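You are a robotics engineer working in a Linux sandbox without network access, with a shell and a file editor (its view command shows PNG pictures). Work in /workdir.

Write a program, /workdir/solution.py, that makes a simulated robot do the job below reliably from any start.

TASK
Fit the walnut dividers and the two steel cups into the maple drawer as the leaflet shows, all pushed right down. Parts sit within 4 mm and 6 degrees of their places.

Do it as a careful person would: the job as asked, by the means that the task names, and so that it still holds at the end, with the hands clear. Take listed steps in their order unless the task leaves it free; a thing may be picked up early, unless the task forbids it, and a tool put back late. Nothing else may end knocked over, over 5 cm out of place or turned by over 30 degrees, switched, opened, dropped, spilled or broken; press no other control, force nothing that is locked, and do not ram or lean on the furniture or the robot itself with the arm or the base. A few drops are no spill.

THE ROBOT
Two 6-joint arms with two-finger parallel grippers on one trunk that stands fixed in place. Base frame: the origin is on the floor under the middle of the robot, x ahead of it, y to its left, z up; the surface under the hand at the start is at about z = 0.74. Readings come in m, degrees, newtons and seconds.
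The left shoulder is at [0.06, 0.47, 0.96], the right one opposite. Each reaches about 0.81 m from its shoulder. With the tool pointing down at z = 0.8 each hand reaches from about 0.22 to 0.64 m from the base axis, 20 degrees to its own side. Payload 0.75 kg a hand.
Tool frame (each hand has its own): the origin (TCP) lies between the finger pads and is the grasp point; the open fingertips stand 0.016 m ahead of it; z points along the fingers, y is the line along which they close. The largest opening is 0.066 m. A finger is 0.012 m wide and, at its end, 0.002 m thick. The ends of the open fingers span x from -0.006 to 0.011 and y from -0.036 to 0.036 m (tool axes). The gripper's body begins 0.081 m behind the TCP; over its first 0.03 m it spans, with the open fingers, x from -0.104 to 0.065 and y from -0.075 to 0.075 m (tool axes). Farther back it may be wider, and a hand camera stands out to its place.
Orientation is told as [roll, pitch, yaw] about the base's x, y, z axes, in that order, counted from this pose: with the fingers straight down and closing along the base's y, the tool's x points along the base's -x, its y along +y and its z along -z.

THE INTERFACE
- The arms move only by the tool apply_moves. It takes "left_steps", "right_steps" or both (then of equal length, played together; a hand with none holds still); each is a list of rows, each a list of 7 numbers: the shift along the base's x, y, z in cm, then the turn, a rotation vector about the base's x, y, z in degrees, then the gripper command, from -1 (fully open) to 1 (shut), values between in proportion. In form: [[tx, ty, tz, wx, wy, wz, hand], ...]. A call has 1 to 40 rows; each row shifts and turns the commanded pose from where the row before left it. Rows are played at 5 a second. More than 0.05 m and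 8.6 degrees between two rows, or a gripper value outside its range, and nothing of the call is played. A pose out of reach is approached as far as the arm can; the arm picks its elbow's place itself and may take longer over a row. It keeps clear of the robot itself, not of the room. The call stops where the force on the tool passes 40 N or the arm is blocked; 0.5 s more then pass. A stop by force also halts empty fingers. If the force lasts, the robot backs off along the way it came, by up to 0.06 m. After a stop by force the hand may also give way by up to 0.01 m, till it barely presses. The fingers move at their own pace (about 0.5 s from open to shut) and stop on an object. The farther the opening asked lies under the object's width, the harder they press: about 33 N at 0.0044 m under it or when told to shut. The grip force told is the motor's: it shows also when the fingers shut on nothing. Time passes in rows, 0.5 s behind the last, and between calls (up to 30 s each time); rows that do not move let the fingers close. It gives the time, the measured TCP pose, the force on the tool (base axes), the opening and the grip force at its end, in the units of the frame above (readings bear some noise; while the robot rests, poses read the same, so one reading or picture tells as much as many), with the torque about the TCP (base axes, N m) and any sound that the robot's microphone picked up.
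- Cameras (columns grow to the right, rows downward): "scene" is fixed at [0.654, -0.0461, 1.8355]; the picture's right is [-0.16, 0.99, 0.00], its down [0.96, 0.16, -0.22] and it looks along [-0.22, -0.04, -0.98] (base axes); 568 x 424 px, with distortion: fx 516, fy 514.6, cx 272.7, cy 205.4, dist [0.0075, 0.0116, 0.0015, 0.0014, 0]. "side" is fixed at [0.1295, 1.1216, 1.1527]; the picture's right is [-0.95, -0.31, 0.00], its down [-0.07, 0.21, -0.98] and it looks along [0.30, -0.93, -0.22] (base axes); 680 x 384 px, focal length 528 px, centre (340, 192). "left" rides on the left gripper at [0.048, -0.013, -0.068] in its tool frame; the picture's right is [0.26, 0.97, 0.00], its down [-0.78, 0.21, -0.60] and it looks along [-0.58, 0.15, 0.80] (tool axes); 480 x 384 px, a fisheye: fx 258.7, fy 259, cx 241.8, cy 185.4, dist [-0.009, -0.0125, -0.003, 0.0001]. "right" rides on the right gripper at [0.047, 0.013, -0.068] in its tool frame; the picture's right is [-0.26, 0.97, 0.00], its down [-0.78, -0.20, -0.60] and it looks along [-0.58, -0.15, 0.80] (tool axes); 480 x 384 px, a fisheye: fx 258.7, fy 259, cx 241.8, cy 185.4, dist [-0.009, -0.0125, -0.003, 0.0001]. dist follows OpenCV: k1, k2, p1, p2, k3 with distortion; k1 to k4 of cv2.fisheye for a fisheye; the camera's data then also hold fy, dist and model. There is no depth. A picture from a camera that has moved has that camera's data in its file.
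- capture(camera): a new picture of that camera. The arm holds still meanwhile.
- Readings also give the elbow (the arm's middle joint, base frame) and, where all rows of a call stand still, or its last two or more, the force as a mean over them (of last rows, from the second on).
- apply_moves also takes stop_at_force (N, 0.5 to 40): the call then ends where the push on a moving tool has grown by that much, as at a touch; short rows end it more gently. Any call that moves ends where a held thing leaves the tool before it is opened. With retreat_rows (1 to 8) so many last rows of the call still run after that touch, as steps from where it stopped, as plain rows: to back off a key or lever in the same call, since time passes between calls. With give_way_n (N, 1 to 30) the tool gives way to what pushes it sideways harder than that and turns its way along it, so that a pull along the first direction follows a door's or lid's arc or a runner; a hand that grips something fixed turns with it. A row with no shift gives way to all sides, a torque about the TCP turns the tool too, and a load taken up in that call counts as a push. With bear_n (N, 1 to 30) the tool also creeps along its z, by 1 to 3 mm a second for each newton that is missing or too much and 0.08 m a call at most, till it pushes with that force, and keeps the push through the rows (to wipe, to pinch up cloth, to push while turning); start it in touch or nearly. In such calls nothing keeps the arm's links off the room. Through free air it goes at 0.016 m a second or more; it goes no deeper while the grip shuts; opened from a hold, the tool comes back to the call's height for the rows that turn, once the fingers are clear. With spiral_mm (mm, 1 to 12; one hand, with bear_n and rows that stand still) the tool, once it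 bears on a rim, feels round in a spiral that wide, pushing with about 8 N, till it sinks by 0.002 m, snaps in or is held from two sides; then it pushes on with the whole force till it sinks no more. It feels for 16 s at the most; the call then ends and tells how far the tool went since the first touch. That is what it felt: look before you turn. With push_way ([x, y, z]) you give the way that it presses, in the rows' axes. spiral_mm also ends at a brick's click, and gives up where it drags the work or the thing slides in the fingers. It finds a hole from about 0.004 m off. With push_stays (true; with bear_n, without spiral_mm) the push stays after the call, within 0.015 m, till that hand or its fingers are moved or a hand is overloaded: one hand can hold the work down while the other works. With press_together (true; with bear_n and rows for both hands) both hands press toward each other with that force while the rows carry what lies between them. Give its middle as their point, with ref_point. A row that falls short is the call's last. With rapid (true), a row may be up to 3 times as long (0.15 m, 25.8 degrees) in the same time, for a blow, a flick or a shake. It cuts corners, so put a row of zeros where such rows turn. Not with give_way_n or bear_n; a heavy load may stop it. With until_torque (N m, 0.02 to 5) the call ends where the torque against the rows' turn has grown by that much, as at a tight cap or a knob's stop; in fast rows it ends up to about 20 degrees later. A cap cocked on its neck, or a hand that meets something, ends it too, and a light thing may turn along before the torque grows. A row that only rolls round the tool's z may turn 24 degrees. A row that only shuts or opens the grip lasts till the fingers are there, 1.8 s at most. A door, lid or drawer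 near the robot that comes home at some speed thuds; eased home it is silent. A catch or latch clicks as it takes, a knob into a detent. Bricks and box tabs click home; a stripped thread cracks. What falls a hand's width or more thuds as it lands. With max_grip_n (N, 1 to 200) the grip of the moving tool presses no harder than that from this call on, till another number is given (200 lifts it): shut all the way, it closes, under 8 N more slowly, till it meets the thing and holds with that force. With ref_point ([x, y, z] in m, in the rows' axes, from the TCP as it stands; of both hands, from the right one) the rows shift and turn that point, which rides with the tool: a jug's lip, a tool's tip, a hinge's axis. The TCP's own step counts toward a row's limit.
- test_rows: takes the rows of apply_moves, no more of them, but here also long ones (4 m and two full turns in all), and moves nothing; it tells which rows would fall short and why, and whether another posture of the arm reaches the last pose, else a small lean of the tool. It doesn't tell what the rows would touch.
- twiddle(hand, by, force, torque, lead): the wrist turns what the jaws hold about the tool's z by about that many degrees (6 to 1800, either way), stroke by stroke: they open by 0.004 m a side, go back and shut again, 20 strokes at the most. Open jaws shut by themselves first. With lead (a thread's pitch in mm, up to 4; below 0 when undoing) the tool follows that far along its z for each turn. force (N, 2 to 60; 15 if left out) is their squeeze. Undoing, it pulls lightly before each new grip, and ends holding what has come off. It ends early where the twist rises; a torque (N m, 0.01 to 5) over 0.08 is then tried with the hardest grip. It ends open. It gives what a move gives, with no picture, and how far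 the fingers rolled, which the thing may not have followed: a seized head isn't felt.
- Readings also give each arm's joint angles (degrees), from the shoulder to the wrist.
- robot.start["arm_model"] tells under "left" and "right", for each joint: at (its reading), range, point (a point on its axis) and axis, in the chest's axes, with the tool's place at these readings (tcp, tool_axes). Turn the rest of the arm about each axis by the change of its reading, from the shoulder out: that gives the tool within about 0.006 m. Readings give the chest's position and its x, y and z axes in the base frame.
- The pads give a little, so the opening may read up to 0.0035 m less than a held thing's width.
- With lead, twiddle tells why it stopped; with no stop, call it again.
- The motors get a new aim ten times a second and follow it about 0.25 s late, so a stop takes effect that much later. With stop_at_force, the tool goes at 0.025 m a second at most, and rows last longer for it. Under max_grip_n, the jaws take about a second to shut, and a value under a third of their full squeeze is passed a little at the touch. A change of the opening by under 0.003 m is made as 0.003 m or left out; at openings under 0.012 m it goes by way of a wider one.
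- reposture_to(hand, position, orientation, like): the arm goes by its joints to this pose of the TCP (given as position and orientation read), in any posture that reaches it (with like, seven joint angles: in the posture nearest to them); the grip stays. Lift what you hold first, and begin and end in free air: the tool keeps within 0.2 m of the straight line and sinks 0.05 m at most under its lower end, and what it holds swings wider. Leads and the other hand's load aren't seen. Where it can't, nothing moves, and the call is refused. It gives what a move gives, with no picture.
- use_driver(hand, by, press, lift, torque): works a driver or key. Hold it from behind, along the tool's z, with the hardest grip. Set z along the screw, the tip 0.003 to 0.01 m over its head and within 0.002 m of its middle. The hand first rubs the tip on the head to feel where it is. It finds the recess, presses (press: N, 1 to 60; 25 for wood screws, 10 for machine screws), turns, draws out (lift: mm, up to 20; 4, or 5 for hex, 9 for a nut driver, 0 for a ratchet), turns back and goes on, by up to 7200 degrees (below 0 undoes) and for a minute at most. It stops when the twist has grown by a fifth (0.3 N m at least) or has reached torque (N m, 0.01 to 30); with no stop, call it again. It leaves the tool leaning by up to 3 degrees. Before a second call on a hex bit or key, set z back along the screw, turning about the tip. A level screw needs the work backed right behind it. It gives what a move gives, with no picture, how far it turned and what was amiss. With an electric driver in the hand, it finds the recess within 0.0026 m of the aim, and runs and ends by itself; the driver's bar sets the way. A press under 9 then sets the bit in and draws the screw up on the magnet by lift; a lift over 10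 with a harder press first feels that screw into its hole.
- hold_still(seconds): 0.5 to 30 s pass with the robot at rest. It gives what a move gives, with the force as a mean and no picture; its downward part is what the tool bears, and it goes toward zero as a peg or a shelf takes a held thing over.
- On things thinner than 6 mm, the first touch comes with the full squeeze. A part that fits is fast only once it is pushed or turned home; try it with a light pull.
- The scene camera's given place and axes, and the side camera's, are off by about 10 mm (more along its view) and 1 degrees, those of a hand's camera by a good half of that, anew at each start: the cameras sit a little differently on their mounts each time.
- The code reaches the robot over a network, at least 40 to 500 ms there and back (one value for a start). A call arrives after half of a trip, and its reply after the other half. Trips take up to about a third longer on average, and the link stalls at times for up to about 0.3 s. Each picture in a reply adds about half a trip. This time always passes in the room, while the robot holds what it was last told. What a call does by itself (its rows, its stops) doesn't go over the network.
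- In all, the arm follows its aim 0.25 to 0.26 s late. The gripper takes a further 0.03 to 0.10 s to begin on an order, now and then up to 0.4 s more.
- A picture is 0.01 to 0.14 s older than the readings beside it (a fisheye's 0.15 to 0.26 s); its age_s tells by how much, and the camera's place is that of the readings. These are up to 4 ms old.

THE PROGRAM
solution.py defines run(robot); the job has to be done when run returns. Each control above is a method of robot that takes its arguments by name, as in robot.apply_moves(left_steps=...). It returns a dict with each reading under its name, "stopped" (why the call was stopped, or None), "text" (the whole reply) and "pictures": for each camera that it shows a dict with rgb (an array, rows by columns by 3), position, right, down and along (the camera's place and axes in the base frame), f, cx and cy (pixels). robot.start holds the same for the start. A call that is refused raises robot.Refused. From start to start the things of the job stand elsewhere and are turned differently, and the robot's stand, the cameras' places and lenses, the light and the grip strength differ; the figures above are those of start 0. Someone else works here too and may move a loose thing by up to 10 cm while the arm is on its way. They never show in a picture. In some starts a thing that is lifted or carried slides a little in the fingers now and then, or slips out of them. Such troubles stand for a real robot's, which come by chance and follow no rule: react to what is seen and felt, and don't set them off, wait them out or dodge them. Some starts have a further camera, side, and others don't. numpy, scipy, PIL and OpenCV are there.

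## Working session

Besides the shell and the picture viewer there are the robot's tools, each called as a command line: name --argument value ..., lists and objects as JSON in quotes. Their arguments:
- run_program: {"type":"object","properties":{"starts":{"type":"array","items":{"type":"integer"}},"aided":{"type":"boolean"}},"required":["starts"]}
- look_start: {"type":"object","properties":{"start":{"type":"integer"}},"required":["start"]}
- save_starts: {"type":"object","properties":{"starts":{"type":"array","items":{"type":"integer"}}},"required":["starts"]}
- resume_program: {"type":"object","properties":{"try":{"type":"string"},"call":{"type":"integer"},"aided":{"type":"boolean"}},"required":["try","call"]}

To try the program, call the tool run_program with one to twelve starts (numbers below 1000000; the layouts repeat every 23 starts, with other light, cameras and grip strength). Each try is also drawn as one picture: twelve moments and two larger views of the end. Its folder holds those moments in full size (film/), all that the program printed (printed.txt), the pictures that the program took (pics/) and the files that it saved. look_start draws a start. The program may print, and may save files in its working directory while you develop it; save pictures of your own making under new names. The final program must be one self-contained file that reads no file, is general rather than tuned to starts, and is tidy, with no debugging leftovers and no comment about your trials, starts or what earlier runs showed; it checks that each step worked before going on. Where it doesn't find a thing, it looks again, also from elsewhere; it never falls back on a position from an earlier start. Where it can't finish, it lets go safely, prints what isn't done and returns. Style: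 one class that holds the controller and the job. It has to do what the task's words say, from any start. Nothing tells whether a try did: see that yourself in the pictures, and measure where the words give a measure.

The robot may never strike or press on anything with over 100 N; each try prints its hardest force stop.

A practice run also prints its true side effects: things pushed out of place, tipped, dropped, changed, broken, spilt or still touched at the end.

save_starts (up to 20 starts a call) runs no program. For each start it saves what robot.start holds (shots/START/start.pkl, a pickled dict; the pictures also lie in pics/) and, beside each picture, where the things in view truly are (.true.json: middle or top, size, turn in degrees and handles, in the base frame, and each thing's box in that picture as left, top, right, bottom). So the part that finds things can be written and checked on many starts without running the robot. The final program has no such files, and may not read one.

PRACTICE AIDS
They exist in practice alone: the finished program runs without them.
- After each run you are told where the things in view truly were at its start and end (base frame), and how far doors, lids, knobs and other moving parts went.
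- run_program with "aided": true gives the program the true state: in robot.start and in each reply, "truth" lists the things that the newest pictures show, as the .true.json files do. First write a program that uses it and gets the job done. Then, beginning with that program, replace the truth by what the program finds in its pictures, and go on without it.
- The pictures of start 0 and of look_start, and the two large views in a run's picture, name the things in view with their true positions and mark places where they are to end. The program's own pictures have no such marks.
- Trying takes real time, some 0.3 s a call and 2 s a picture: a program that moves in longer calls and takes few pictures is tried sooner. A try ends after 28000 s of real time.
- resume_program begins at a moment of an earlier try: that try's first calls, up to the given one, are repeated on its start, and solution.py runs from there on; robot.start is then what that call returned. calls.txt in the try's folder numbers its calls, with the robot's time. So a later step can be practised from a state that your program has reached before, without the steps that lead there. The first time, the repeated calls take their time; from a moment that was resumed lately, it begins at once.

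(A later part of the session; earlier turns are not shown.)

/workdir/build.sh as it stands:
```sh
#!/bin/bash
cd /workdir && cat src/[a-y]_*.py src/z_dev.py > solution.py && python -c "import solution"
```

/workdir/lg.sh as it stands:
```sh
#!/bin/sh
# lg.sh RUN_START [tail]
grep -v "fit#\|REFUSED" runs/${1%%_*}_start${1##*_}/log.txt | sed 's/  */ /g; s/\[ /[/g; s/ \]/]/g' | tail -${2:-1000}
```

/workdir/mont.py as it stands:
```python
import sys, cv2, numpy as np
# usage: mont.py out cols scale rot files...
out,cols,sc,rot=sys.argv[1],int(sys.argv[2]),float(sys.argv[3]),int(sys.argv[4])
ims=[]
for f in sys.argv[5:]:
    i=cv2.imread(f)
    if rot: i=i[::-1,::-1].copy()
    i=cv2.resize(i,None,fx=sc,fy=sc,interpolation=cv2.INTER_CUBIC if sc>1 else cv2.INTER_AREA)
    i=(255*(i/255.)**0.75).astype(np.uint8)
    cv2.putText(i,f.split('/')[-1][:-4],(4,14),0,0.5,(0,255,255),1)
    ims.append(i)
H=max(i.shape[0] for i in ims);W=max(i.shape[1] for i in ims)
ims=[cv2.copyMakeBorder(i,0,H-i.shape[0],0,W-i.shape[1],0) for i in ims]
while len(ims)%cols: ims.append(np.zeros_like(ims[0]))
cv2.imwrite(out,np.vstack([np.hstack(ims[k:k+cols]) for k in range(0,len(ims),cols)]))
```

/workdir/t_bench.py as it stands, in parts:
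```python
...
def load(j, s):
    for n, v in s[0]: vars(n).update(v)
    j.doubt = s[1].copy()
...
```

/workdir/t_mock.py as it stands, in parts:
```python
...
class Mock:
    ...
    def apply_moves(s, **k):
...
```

View /workdir/runs/017_start206/film.png

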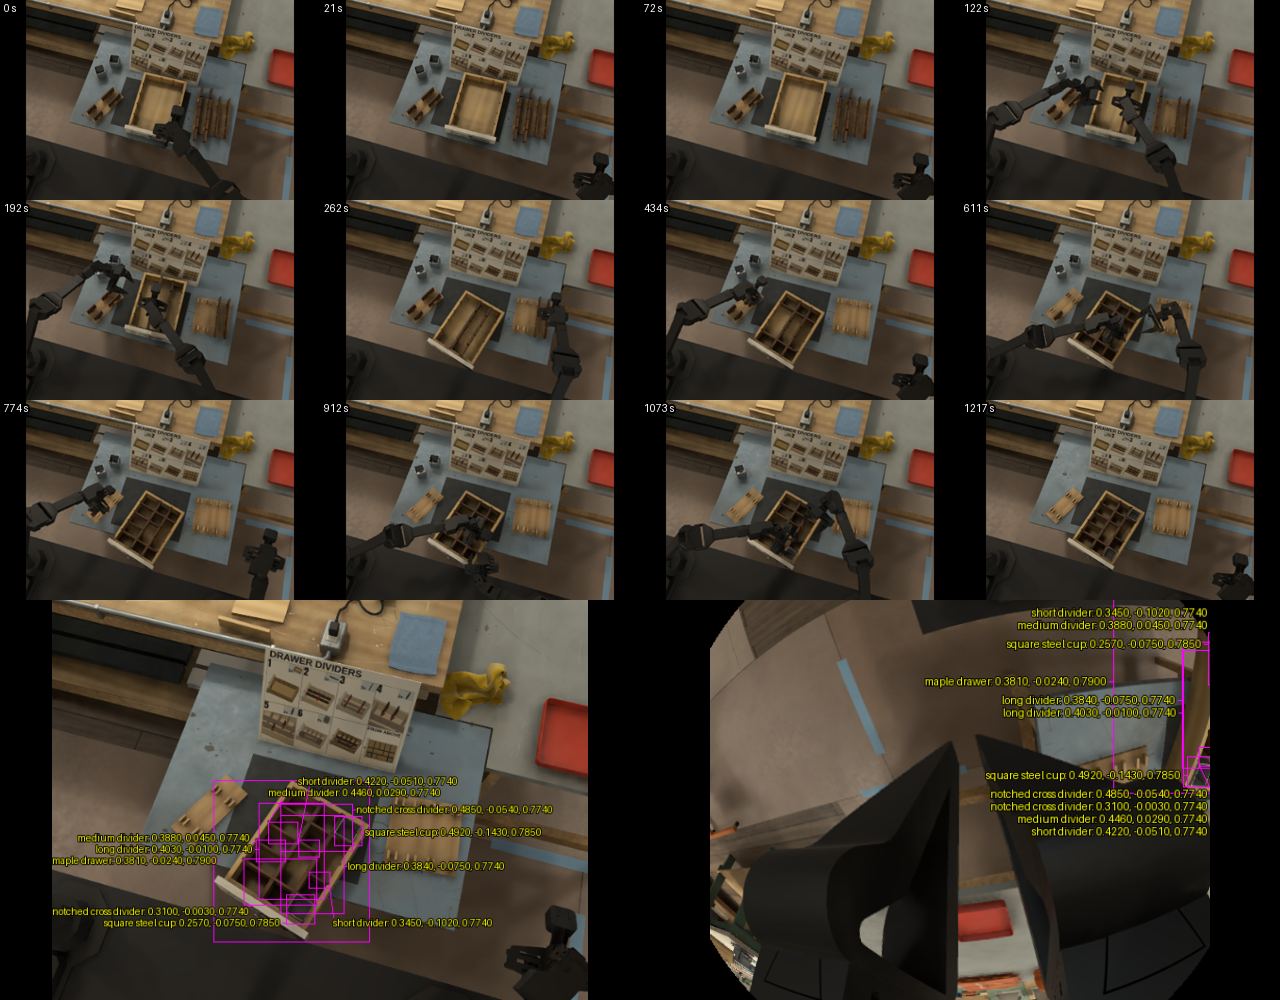

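```bash
cd /workdir && sed -n 88,104p runs/017_start206/calls.txt | cut -c1-260; grep -n "\[92 207s\]" -A14 runs/017_start206/log.txt | cut -c1-200; ls runs/017_start206/pics | sed -n 80,110p; python - <<'E'
import pickle,numpy as np
np.set_printoptions(precision=1,suppress=True,linewidth=200)
s,m=pickle.load(open('runs/017_start206/snaps.pkl','rb'))
for x in m:
    if 92<=x['call']<=103: print(x['call'],x['arm'],len(x['path']),x['aim'][:3,3]*1000,x['force'],np.degrees(x['end']-x['path'][-1]))
E
```

```text
88 203.3 s capture
89 205.4 s apply_moves
90 207.2 s apply_moves
91 207.6 s capture
92 208.0 s capture
93 210.5 s apply_moves
94 213.2 s apply_moves
95 213.4 s capture
96 217.1 s apply_moves
97 220.3 s apply_moves
98 222.0 s apply_moves
99 225.4 s apply_moves
100 227.0 s apply_moves
101 227.3 s capture
102 236.8 s apply_moves
103 245.8 s apply_moves
104 247.2 s apply_moves
107:[92 207s] seated  long [-0.3 -0.   0.1] [-0.3 -0.5 -0.5] F [ 0.6  0.4 -2. ] inhand 
108-    fit#85 right drawer+long 0.98 [ 0.2  1.2  1.   0.1 -0.   0.1]
109-    fit#86 right drawer+long 0.15 [-11.2  13.1   1.1   0.1  -0.   -3.6]
110-    fit#87 right drawer+long 0.17 [-11.   13.4   0.9   0.1  -0.   -3.6]
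111-    REFUSED right drawer
112-[101 227s] SETBACK the drawer is not where it was drawn to
113-    fit#88 scene drawer+long 0.19 [-4.3  1.3  0.2  0.   0.  -5.7]
114-    fit#89 scene drawer+long 0.22 [-13.7  -5.   -0.1  -0.   -0.   -6.4]
115-    REFUSED scene drawer
116-    fit#90 scene drawer+long 0.82 [-0.9 -0.6 -1.   0.  -0.1  0.2]
117-    fit#91 scene drawer+long 0.30 [ 0.1  0.5 -0.1  0.  -0.   0.2]
118-    fit#92 scene drawer+long 0.36 [-1.7  0.8 -0.1 -0.  -0.   0.2]
119-locate drawer scene True [0.39, 0.26, 0.24] [400.7 -27.7 740. ] -16
120-    fit#93 scene cross 0.85 [-0.9 -0.5  0.1 -0.   0.   0. ]
121-    fit#94 scene medium 0.88 [-0.1  0.2 -0.1  0.  -0.  -0.1]
090_right.png
092_left.json
092_left.png
093_right.json
093_right.png
096_left.json
096_left.png
097_right.json
097_right.png
099_left.json
099_left.png
100_right.json
100_right.png
102_left.json
102_left.png
103_right.json
103_right.png
105_left.json
105_left.png
107_right.json
107_right.png
110_left.json
110_left.png
111_right.json
111_right.png
114_right.json
114_right.png
121_right.json
121_right.png
126_scene.json
126_scene.png
94 right 8 [402.7 -53.4 923.8] [ 2.9  5.1 -0.1] [-0.1 -0.2  0.1 -0.3 -0.3  0.1]
96 right 11 [402.6 -52.8 846.7] [ 0.9 -1.2  0.5] [-0.  -0.2  0.4 -0.  -0.  -0.2]
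97 right 11 [342.5 -50.2 861.3] [10.   2.6  0.1] [-2.8 -0.5 -0.1 -0.7 -0.5 -0.1]
98 right 3 [359.2 -50.7 849.5] [-2.6 -3.3 -0.1] [-0.  -0.4  0.5 -0.1  0.   0.5]
99 right 12 [358.8 -50.5 935.6] [-0.5  0.6 -1.7] [ 0.1 -0.2  0.6 -0.1 -0.2  0.1]
102 left 37 [ 229.1  565.3 1082.3] [1.  0.9 1. ] [-0.7  0.1 -0.3  0.2  0.1 -0.7]
```

```bash
cd /workdir && python mont.py tmp/m.png 2 1.3 180 runs/017_start206/pics/114_right.png runs/017_start206/pics/121_right.png; ls runs/017_start206/ runs/017_start206/film; sed -n 1,30p runs/017_start206/printed.txt | cut -c1-300
```

```text
runs/017_start206/:
calls.txt
film
film.png
log.txt
pics
printed.txt
snaps.pkl
solution.py

runs/017_start206/film:
00_0s.png
01_21s.png
02_72s.png
03_122s.png
04_192s.png
05_262s.png
06_434s.png
07_611s.png
08_774s.png
09_912s.png
10_1073s.png
11_1217s.png
the drawer is not where it was drawn to; looking again
the left arm does not reach; looking again
the left arm does not reach; looking again
placed 10 sim 1217 real 1369 cpu 143 pics 250
```

View /workdir/tmp/m.png

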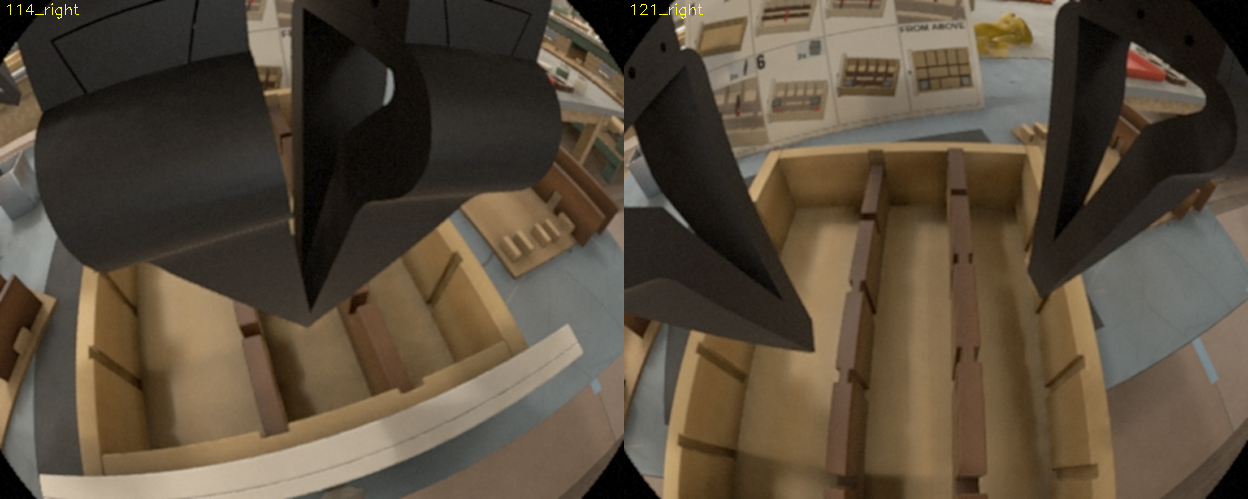

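```bash
cd /workdir && cat > solution.py <<'E'
def run(robot):
    def go(n, x, z):
        r = robot.apply_moves(right_steps=[[x / n, 0, z / n, 0, 0, 0, 1]] * n + [[0, 0, 0, 0, 0, 0, 1]])
        print(x, z, r['right_position'], r['right_wrist_force'], r['stopped'], r['time'], [l for l in r['text'].split('\n') if 'sound' in l])
        robot.capture(camera='scene')
    robot.capture(camera='scene')
    go(11, 0, -7.7)
    go(11, -6.0, 1.4)
    go(3, 1.7, -1.2)
    go(12, 0, 8.6)
E
```

```text
(no output)
```

resume_program --try "017_start206" --call 95

```text
start 206: the program ran to its end; ended at 228 s after 9 calls; force stops 0; side effects: none; picture: runs/018_start206/film.png
truly, at the start (base frame, m): maple drawer middle [0.517, -0.044, 0.79], turned 1.0 degrees; long divider middle [0.552, -0.269, 0.771], turned 5.0 degrees; notched cross divider middle [0.56, -0.375, 0.771], turned 5.0 degrees; medium divider middle [0.5, 0.205, 0.771], turned -27.0 degrees; short divider middle [0.389, 0.262, 0.771], turned -27.0 degrees; square steel cup middle [0.731, 0.279, 0.776], turned -82.0 degrees; long divider middle [0.556, -0.322, 0.771], turned 5.0 degrees; notched cross divider middle [0.564, -0.428, 0.771], turned 5.0 degrees; medium divider middle [0.525, 0.254, 0.771], turned -27.0 degrees; short divider middle [0.414, 0.311, 0.771], turned -27.0 degrees; square steel cup middle [0.644, 0.338, 0.776], turned 125.0 degrees; long divider rest middle [0.558, -0.349, 0.749], turned -85.0 degrees
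truly, at the end (base frame, m): maple drawer middle [0.496, -0.047, 0.79], turned 1.0 degrees; long divider middle [0.513, -0.027, 0.774], turned 1.0 degrees; notched cross divider middle [0.56, -0.375, 0.771], turned 5.0 degrees; medium divider middle [0.5, 0.205, 0.771], turned -27.0 degrees; short divider middle [0.389, 0.262, 0.771], turned -27.0 degrees; square steel cup middle [0.731, 0.279, 0.776], turned -82.0 degrees; long divider middle [0.515, -0.096, 0.774], turned 1.0 degrees; notched cross divider middle [0.564, -0.428, 0.771], turned 5.0 degrees; medium divider middle [0.525, 0.254, 0.771], turned -27.0 degrees; short divider middle [0.414, 0.311, 0.771], turned -27.0 degrees; square steel cup middle [0.644, 0.338, 0.776], turned 125.0 degrees; short divider rest middle [0.464, 0.255, 0.749], turned -117.0 degrees; drawer leaflet middle [0.814, -0.02, 0.873], turned -90.0 degrees; long divider rest middle [0.558, -0.349, 0.749], turned -85.0 degrees
0 -7.7 [0.4033, -0.055, 0.8438] [0.6, 1.4, 1.5] None 217.3 []
-6.0 1.4 [0.3627, -0.0694, 0.8429] [9.0, 3.1, -3.1] None 221.0 []
1.7 -1.2 [0.3618, -0.0605, 0.8429] [-0.9, -3.7, 1.4] None 223.1 []
0 8.6 [0.3586, -0.057, 0.9124] [0.5, 0.1, -1.3] None 226.9 []
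```

```bash
cd /workdir && ./build.sh; grep -n "\[259 562s\] PLAN" -A32 runs/017_start206/log.txt | cut -c1-170; echo; grep -n "\[332 746s\] PLAN" -A40 runs/017_start206/log.txt | cut -c1-170; ./lg.sh 017_209 400 | grep  "PLAN\|SETB\|seated" | cut -c1-150
```

```text
353:[259 562s] PLAN short pick cost 2.4 left at=-5,0 w=7 lean=-22 cam=-1 lift 0 [-30.  -83.9]
354-    fit#285 left short 0.90 [ 0.8 -0.1 -1.2 -0.2  0.3  0. ]
355-    fit#286 left short 0.88 [ 0.  -0.  -0.3 -0.   0.   0. ]
356-    fit#287 left short 0.96 [ 0.1 -0.   0.2  0.1 -0.1 -0. ]
357-    fit#288 left short 0.95 [ 0.  0.  0.  0. -0. -0.]
358-    fit#289 left short 0.96 [ 0.  -0.2  0.  -0.  -0.  -0.1]
359-    fit#290 left short 0.96 [ 0. -0. -0.  0. -0. -0.]
360-    fit#291 left short 0.94 [-0.1  0.1  0.  -0.2 -0.3  0.1]
361-[269 580s] PLAN short held cost 2.0 left at=-5,-0 w=7 lean=-23 cam=-1 lift 0 [-30.  -83.9]
362-    fit#292 right drawer+long 0.92 [ 1.9  3.2  2.8  0.7 -0.4  0.1]
363-    fit#293 left drawer+long 0.96 [-0.2  1.2  1.2 -0.   0.4 -0.1]
364-    fit#294 right short 0.83 [-0.2 -0.7 -2.8 -4.7  1.4  0.1]
365-    fit#295 left short 0.93 [ 0.   0.1  0.  -0.2  0.1 -0. ]
366-[275 611s] SETBACK the left arm does not reach
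367-    fit#296 left short 0.92 [ 0.   0.   0.1 -0.5  0.2 -0. ]
368-    fit#297 scene drawer+long 0.83 [ 0.  -0.2 -0.4 -0.  -0.  -0. ]
369-    fit#298 scene short 0.79 [-1.3  2.2  0.1  0.   0.  -0.2]
370-    fit#299 scene cup 0.67 [ 0.1  0.  -0.  -0.  -0.   0.4]
371-    fit#300 scene cup 0.67 [-0.  -0.  -0.  -0.  -0.   0.6]
372-    fit#301 scene cup 0.60 [-0.1 -0.   0.   0.   0.  -0.1]
373-    fit#302 scene cup 0.60 [-0.1 -0.1  0.   0.   0.  -0.1]
374-[278 621s] PLAN short held cost 14.3 left at=-6,0 w=7 lean=-17 cam=-1 right at=-22,0 w=7 lean=60 cam=-1
375-    fit#303 right drawer+long 0.96 [-0.   0.1  0.8  0.1  0.   0. ]
376-    fit#304 right short 0.88 [-0.8  0.3  1.4 -0.6  0.1 -0.2]
377-    fit#305 right short 0.87 [-0.   0.3 -0.4  0.1 -0.  -0. ]
378-    fit#306 right short 0.90 [ 0.1 -0.2  0.6  0.9 -0.2 -0. ]
379-    fit#307 right short 0.88 [-0.   0.5 -0.3 -0.2 -0.1 -0.1]
380-[291 658s] PLAN short held cost 5.8 right at=-22,-0 w=7 lean=59 cam=-1 left at=5,-0 w=7 lean=-30 cam=+1
381-    fit#308 left drawer+long 0.94 [-0.4  0.2 -0.9  0.2 -0.1 -0.3]
382-    fit#309 left short 0.90 [ 0.2 -0.4 -0.2 -0.7  0.2  0.1]
383-    fit#310 left short 0.93 [ 0.2 -0.6 -0.1 -0.2  0.1  0.1]
384-    fit#311 left short 0.94 [-0.3 -0.9  0.1 -0.2 -0.1 -0.1]
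385-    fit#312 left short 0.94 [-0.   0.4 -0.1  0.5 -0.2  0. ]

438:[332 746s] PLAN short pick cost 2.4 left at=-5,0 w=7 lean=-22 cam=-1 lift 0 [-30.  -83.9]
439-    fit#357 left short 0.88 [ 0.1 -1.5 -1.  -0.1  0.2  0.1]
440-    fit#358 left short 0.97 [-0.1 -0.  -0.1  0.   0.  -0.1]
441-    fit#359 left short 0.97 [-0.1 -0.   0.1  0.  -0.  -0. ]
442-    fit#360 left short 0.94 [-0.1  0.  -0.1 -0.1 -0.3 -0. ]
443-[342 764s] PLAN short held cost 2.0 left at=-5,0 w=7 lean=-23 cam=-1 lift 0 [-30.  -83.9]
444-    fit#361 right drawer+long 0.91 [ 0.6  0.5 -0.5  0.1 -0.2  0.2]
445-    fit#362 left drawer+long 0.96 [ 0.6  0.   1.6 -0.2  0.2 -0.1]
446-    fit#363 right short 0.84 [-0.2 -0.5 -2.1 -3.5  1.1  0.1]
447-    fit#364 left short 0.91 [-0.1  0.  -0.2 -0.5  0.1  0. ]
448-    fit#365 right drawer+long 0.91 [ 0.   0.1  0.2  0.   0.  -0. ]
449-    fit#366 left drawer+long 0.95 [-0.1 -0.5  0.3 -0.  -0.   0.1]
450-    fit#367 right short 0.74 [-0.   0.2  0.2 -0.1  0.1  0.1]
451-    fit#368 right short 0.74 [-0.   0.2  0.2 -0.1  0.2  0.1]
452-    fit#369 right short 0.74 [-0.1  0.2  0.1 -0.2  0.5  0.2]
453-    fit#370 right short 0.74 [-0.1  0.   0.1 -0.5  0.8  0.2]
454-    fit#371 left short 0.88 [-0.1 -0.2 -0.2 -0.4  0.1  0. ]
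455-[351 796s] hover   short [-0.7 -0.8 80. ] [-0.7 -0.7 79.4] F [-1.5  2.8  0.1] inhand [-0.3  0.2  0.8 -0.1  4.  -0.3]
456-[351 796s] SETBACK the left arm does not reach
457-    fit#372 left short 0.87 [-0.  -0.1 -0.  -0.3  0.   0. ]
458-    fit#373 scene drawer+long 0.86 [-0.1 -0.  -0.1  0.  -0.  -0. ]
459-    fit#374 scene cup 0.63 [ 0.1  0.2 -0.  -0.   0.   0.2]
460-    fit#375 scene cup 0.65 [ 0.2  0.3 -0.  -0.   0.   0.2]
461-    fit#376 scene cup 0.58 [ 0.1 -0.   0.   0.   0.  -0.1]
462-    fit#377 scene cup 0.58 [ 0.2 -0.1  0.   0.   0.  -0.4]
463-[355 808s] PLAN short held cost 14.2 left at=-6,-0 w=7 lean=-18 cam=-1 right at=-22,0 w=7 lean=60 cam=-1
464-    fit#378 right drawer+long 0.92 [-0.5 -0.4  0.3  0.   0.1  0.1]
465-    fit#379 right short 0.86 [-0.4  1.9  0.6 -0.1 -0.  -0.1]
466-    fit#380 right short 0.93 [ 0.1 -0.3  0.5  0.6  0.1 -0.1]
467-    fit#381 right short 0.95 [-0.1  0.1  0.4  0.4  0.   0. ]
468-    fit#382 right short 0.85 [-0.1 -0.2 -0.1  0.2 -0.1 -0.1]
469-[368 846s] PLAN short held cost 5.5 right at=-22,-0 w=7 lean=60 cam=-1 left at=0,0 w=7 lean=-23 cam=+1
470-    fit#383 left drawer+long 0.95 [ 0.3  1.3 -1.3  0.2 -0.1 -0.3]
471-    fit#384 left short 0.90 [-0.4 -1.2 -0.2 -1.   0.4  0.2]
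472-    fit#385 left short 0.92 [-0.3 -0.7  0.3 -1.1  0.3 -0. ]
473-    fit#386 left short 0.93 [ 0.2  0.3  0.6  0.3 -0.1  0. ]
474-    fit#387 left short 0.93 [-0.  -0.2 -0.9  0.6 -0.1 -0.1]
475-[381 876s] PLAN short held cost 1.5 left at=-0,-0 w=7 lean=-24 cam=+1 lift 0 [-30.  -83.9]
476-    fit#388 right drawer+long 0.93 [-0.4 -0.1 -0.4 -0.1  0.2  0.1]
477-    fit#389 left drawer+long 0.97 [-0.7 -0.8  0.7 -0.1 -0.   0. ]
478-    fit#390 right short 0.85 [ 0.3  0.4  0.9  0.4 -0.1 -0.2]
[20 76s] PLAN long pick cost 0.2 right at=0,0 w=12 lean=0 cam=-1 lift 0 [0. -49.4]
[30 95s] PLAN long held cost 0.2 right at=-1,0 w=12 lean=-0 cam=-1 lift 0 [0. -49.4]
[57 148s] seated long [0.8 -0.2 -0.4] [0.8 -0.6 -0.4] F [0.8 1.3 -2.3] inhand 
[57 148s] PLAN long pick cost 0.8 right at=0,0 w=12 lean=-22 cam=-1 lift 0 [0. 18.8]
[68 170s] PLAN long held cost 0.4 right at=1,0 w=12 lean=-22 cam=-1 lift 0 [0. 18.8]
[93 210s] seated long [0.1 0.6 -0.2] [0.1 -0.7 -0.] F [0.4 0.5 -0.9] inhand 
[93 210s] PLAN cross pick cost 0.2 right at=-20,0 w=7 lean=0 cam=-1 lift 0 [91.6 0.]
[103 230s] PLAN cross held cost 0.2 right at=-21,0 w=7 lean=0 cam=-1 lift 0 [91.6 0.]
[133 295s] seated cross [-0. -0.8 -0.] [-0. -0.5 -0.] F [0.7 0.5 -1.2] inhand 
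[133 295s] PLAN cross pick cost 4.9 right at=-70,0 w=7 lean=15 cam=-1 lift 0 [-91.6 0.]
[142 312s] SETBACK the right arm was stopped: stopped in row 5 (right hand): the held thing left the tool; the commanded pose is now the measured one
[148 331s] PLAN cross pick cost 4.8 right at=-70,0 w=7 lean=15 cam=-1 lift 0 [-91.6 0.]
[159 350s] PLAN cross held cost 2.2 right at=-71,0 w=7 lean=14 cam=-1 lift 0 [-91.6 0.]
[189 417s] seated cross [-0.1 -0. -0.5] [-0.1 0.1 -0.8] F [0.9 -0.2 -2.5] inhand 
[189 417s] PLAN medium pick cost 4.7 left at=-35,0 w=7 lean=45 cam=+1 right at=10,-0 w=7 lean=-23 cam=+1
[201 451s] PLAN medium held cost 3.3 left at=-33,0 w=7 lean=45 cam=+1 right at=10,-0 w=7 lean=-23 cam=+1
[215 494s] PLAN medium held cost 0.4 right at=10,-0 w=7 lean=-22 cam=+1 lift 0 [30. 68.6]
[242 550s] seated medium [-0. 0.2 -0.1] [-0. 0.3 0.1] F [2.8 1.9 -1.3] inhand 
[242 550s] PLAN medium pick cost 6.5 left at=35,0 w=7 lean=-22 cam=-1 right at=-15,0 w=7 lean=38 cam=-1
[252 569s] PLAN medium held cost 6.0 left at=33,-0 w=7 lean=-23 cam=-1 right at=-15,0 w=7 lean=38 cam=-1
[265 601s] PLAN medium held cost 2.5 right at=-16,-0 w=7 lean=37 cam=-1 lift 14 [-30. 68.6]
[293 655s] seated medium [-0. -0.2 -0.5] [-0. -0.4 0.] F [-0.4 1.1 -1.5] inhand 
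[293 655s] PLAN short pick cost 1.9 left at=-10,0 w=7 lean=-15 cam=+1 lift 0 [-30. -83.9]
[303 676s] PLAN short held cost 1.8 left at=-10,0 w=7 lean=-15 cam=+1 lift 0 [-30. -83.9]
[333 752s] seated short [-0.3 0.2 -0.] [-0.3 0.2 -0.1] F [0.7 0.4 -1.9] inhand 
[333 752s] PLAN short pick cost 7.0 left at=20,0 w=7 lean=-45 cam=-1 right at=-15,0 w=7 lean=23 cam=-1
[343 771s] PLAN short held cost 6.8 left at=18,-0 w=7 lean=-45 cam=-1 right at=-20,0 w=7 lean=23 cam=-1
[356 802s] PLAN short held cost 3.6 right at=-20,-0 w=7 lean=23 cam=-1 lift 24 [30. -15.3]
[377 844s] seated short [-0. -0.6 -0.2] [-0. -0.5 -0.1] F [1. -0.1 -1.7] inhand 
[377 844s] PLAN cup pick cost 2.1 left at=-26,5 w=1 lean=-23 cam=+1 lift 5 [-123.3 -83.4]
[387 870s] PLAN cup held cost 1.2 left at=-26,6 w=1 lean=-23 cam=+1 lift 10 [-123.3 -83.4]
[417 948s] seated cup [0.6 0.1 1.1] [0.6 0.1 0.8] F [0.2 0. -1.5] inhand 
[417 948s] PLAN cup pick cost 10.8 left at=-26,-5 w=1 lean=-53 cam=+1 lift 24 [123.3 -83.4]
[427 969s] PLAN cup held cost 4.8 left at=-26,-5 w=1 lean=-52 cam=+1 lift 24 [123.3 -83.4]
[444 1021s] SETBACK the left arm does not reach
[448 1031s] PLAN cup held cost 12.7 left at=-26,-6 w=1 lean=-52 cam=+1 right at=19,0 w=54 lean=-60 cam=-1
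[460 1069s] PLAN cup held cost 3.7 right at=20,-0 w=54 lean=-59 cam=-1 lift 24 [123.3 -83.4]
[485 1128s] seated cup [0.9 -0.2 -0.1] [0.9 -0.1 0.4] F [0.5 0.2 -1.6] inhand 
```

```bash
cd /workdir && export OMP_NUM_THREADS=1 OPENBLAS_NUM_THREADS=1; cat ov2.py | head -60; cat t_z.py
```

```text
"""ov2.py RUN:fit[b|r|a] ... : overlays from several runs"""
from ov import *
import solution; solution.VERBOSE = False; solution.LOG[0] = open('/dev/null', 'w')
ims = []; cache = {}; scale = float(os.environ.get('S', 1.3))
for arg in sys.argv[1:]:
    r, i = arg.split(':'); flags = i.lstrip('0123456789'); i = int(i[:len(i) - len(flags)])
    run = 'runs/' + r.replace('_', '_start'); snaps = cache.setdefault(run, None) or pickle.load(open(run + '/snaps.pkl', 'rb'))[0]; cache[run] = snaps
    j, shot, bodies, f = restore(run, snaps, i)
    if 'b' not in flags and 'r' not in flags: (j.confirm(shot, bodies[0] if len(bodies) == 1 or bodies[0].kind == 'drawer' else bodies[0].parent) if 'c' in flags else j.fit(shot, bodies))
    im = draw(j, shot, [j.drawer] + j.parts if 'a' in flags else bodies, scale, 'r' not in flags)
    cv2.putText(im, f'{arg} {os.path.basename(f)}', (5, 15), 0, .5, (255, 255, 0)); ims.append(im)
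sheet(ims, int(os.environ.get('C', 3)), 'tmp/ov.png')
from ov import *
import solution; solution.VERBOSE = False; solution.LOG[0] = open('/dev/null', 'w')
ims = []
for arg in sys.argv[1:]:
    r, i = arg.split(':'); i = int(i)
    run = 'runs/' + r.replace('_', '_start'); snaps = pickle.load(open(run + '/snaps.pkl', 'rb'))[0]
    j, shot, bodies, f = restore(run, snaps, i); part = bodies[0]; p0 = part.local.copy()
    e = j.outline(shot, bodies, 5); c = e.pixels.mean(0); S_ = 4; h, w = shot.picture['rgb'].shape[:2]
    x0, y0 = int(np.clip((w - c[0]) - 60, 0, w - 120)) * S_, int(np.clip((h - c[1]) - 100, 0, h - 200)) * S_
    crop = lambda im: im[y0:y0 + 200 * S_, x0:x0 + 120 * S_].copy()
    ims.append(crop(draw(j, shot, bodies, S_, False))); ims.append(crop(draw(j, shot, bodies, S_)))
    across = np.abs(part.local[1, :3]); j.unsettle(part, 1.0 * across, 2 * (1 - across)); s = j.fit(shot, bodies)
    print(arg, '%.2f' % s, twist_between(p0, part.local) / np.repeat([MM, DEG], 3), Rotation.from_matrix(part.local[:3, :3]).as_euler('yxz', degrees=True), part.local[:3, 3] / MM)
    ims.append(crop(draw(j, shot, bodies, S_)))
sheet(ims, 3 if len(ims) == 3 else 6, 'tmp/ov.png')
```

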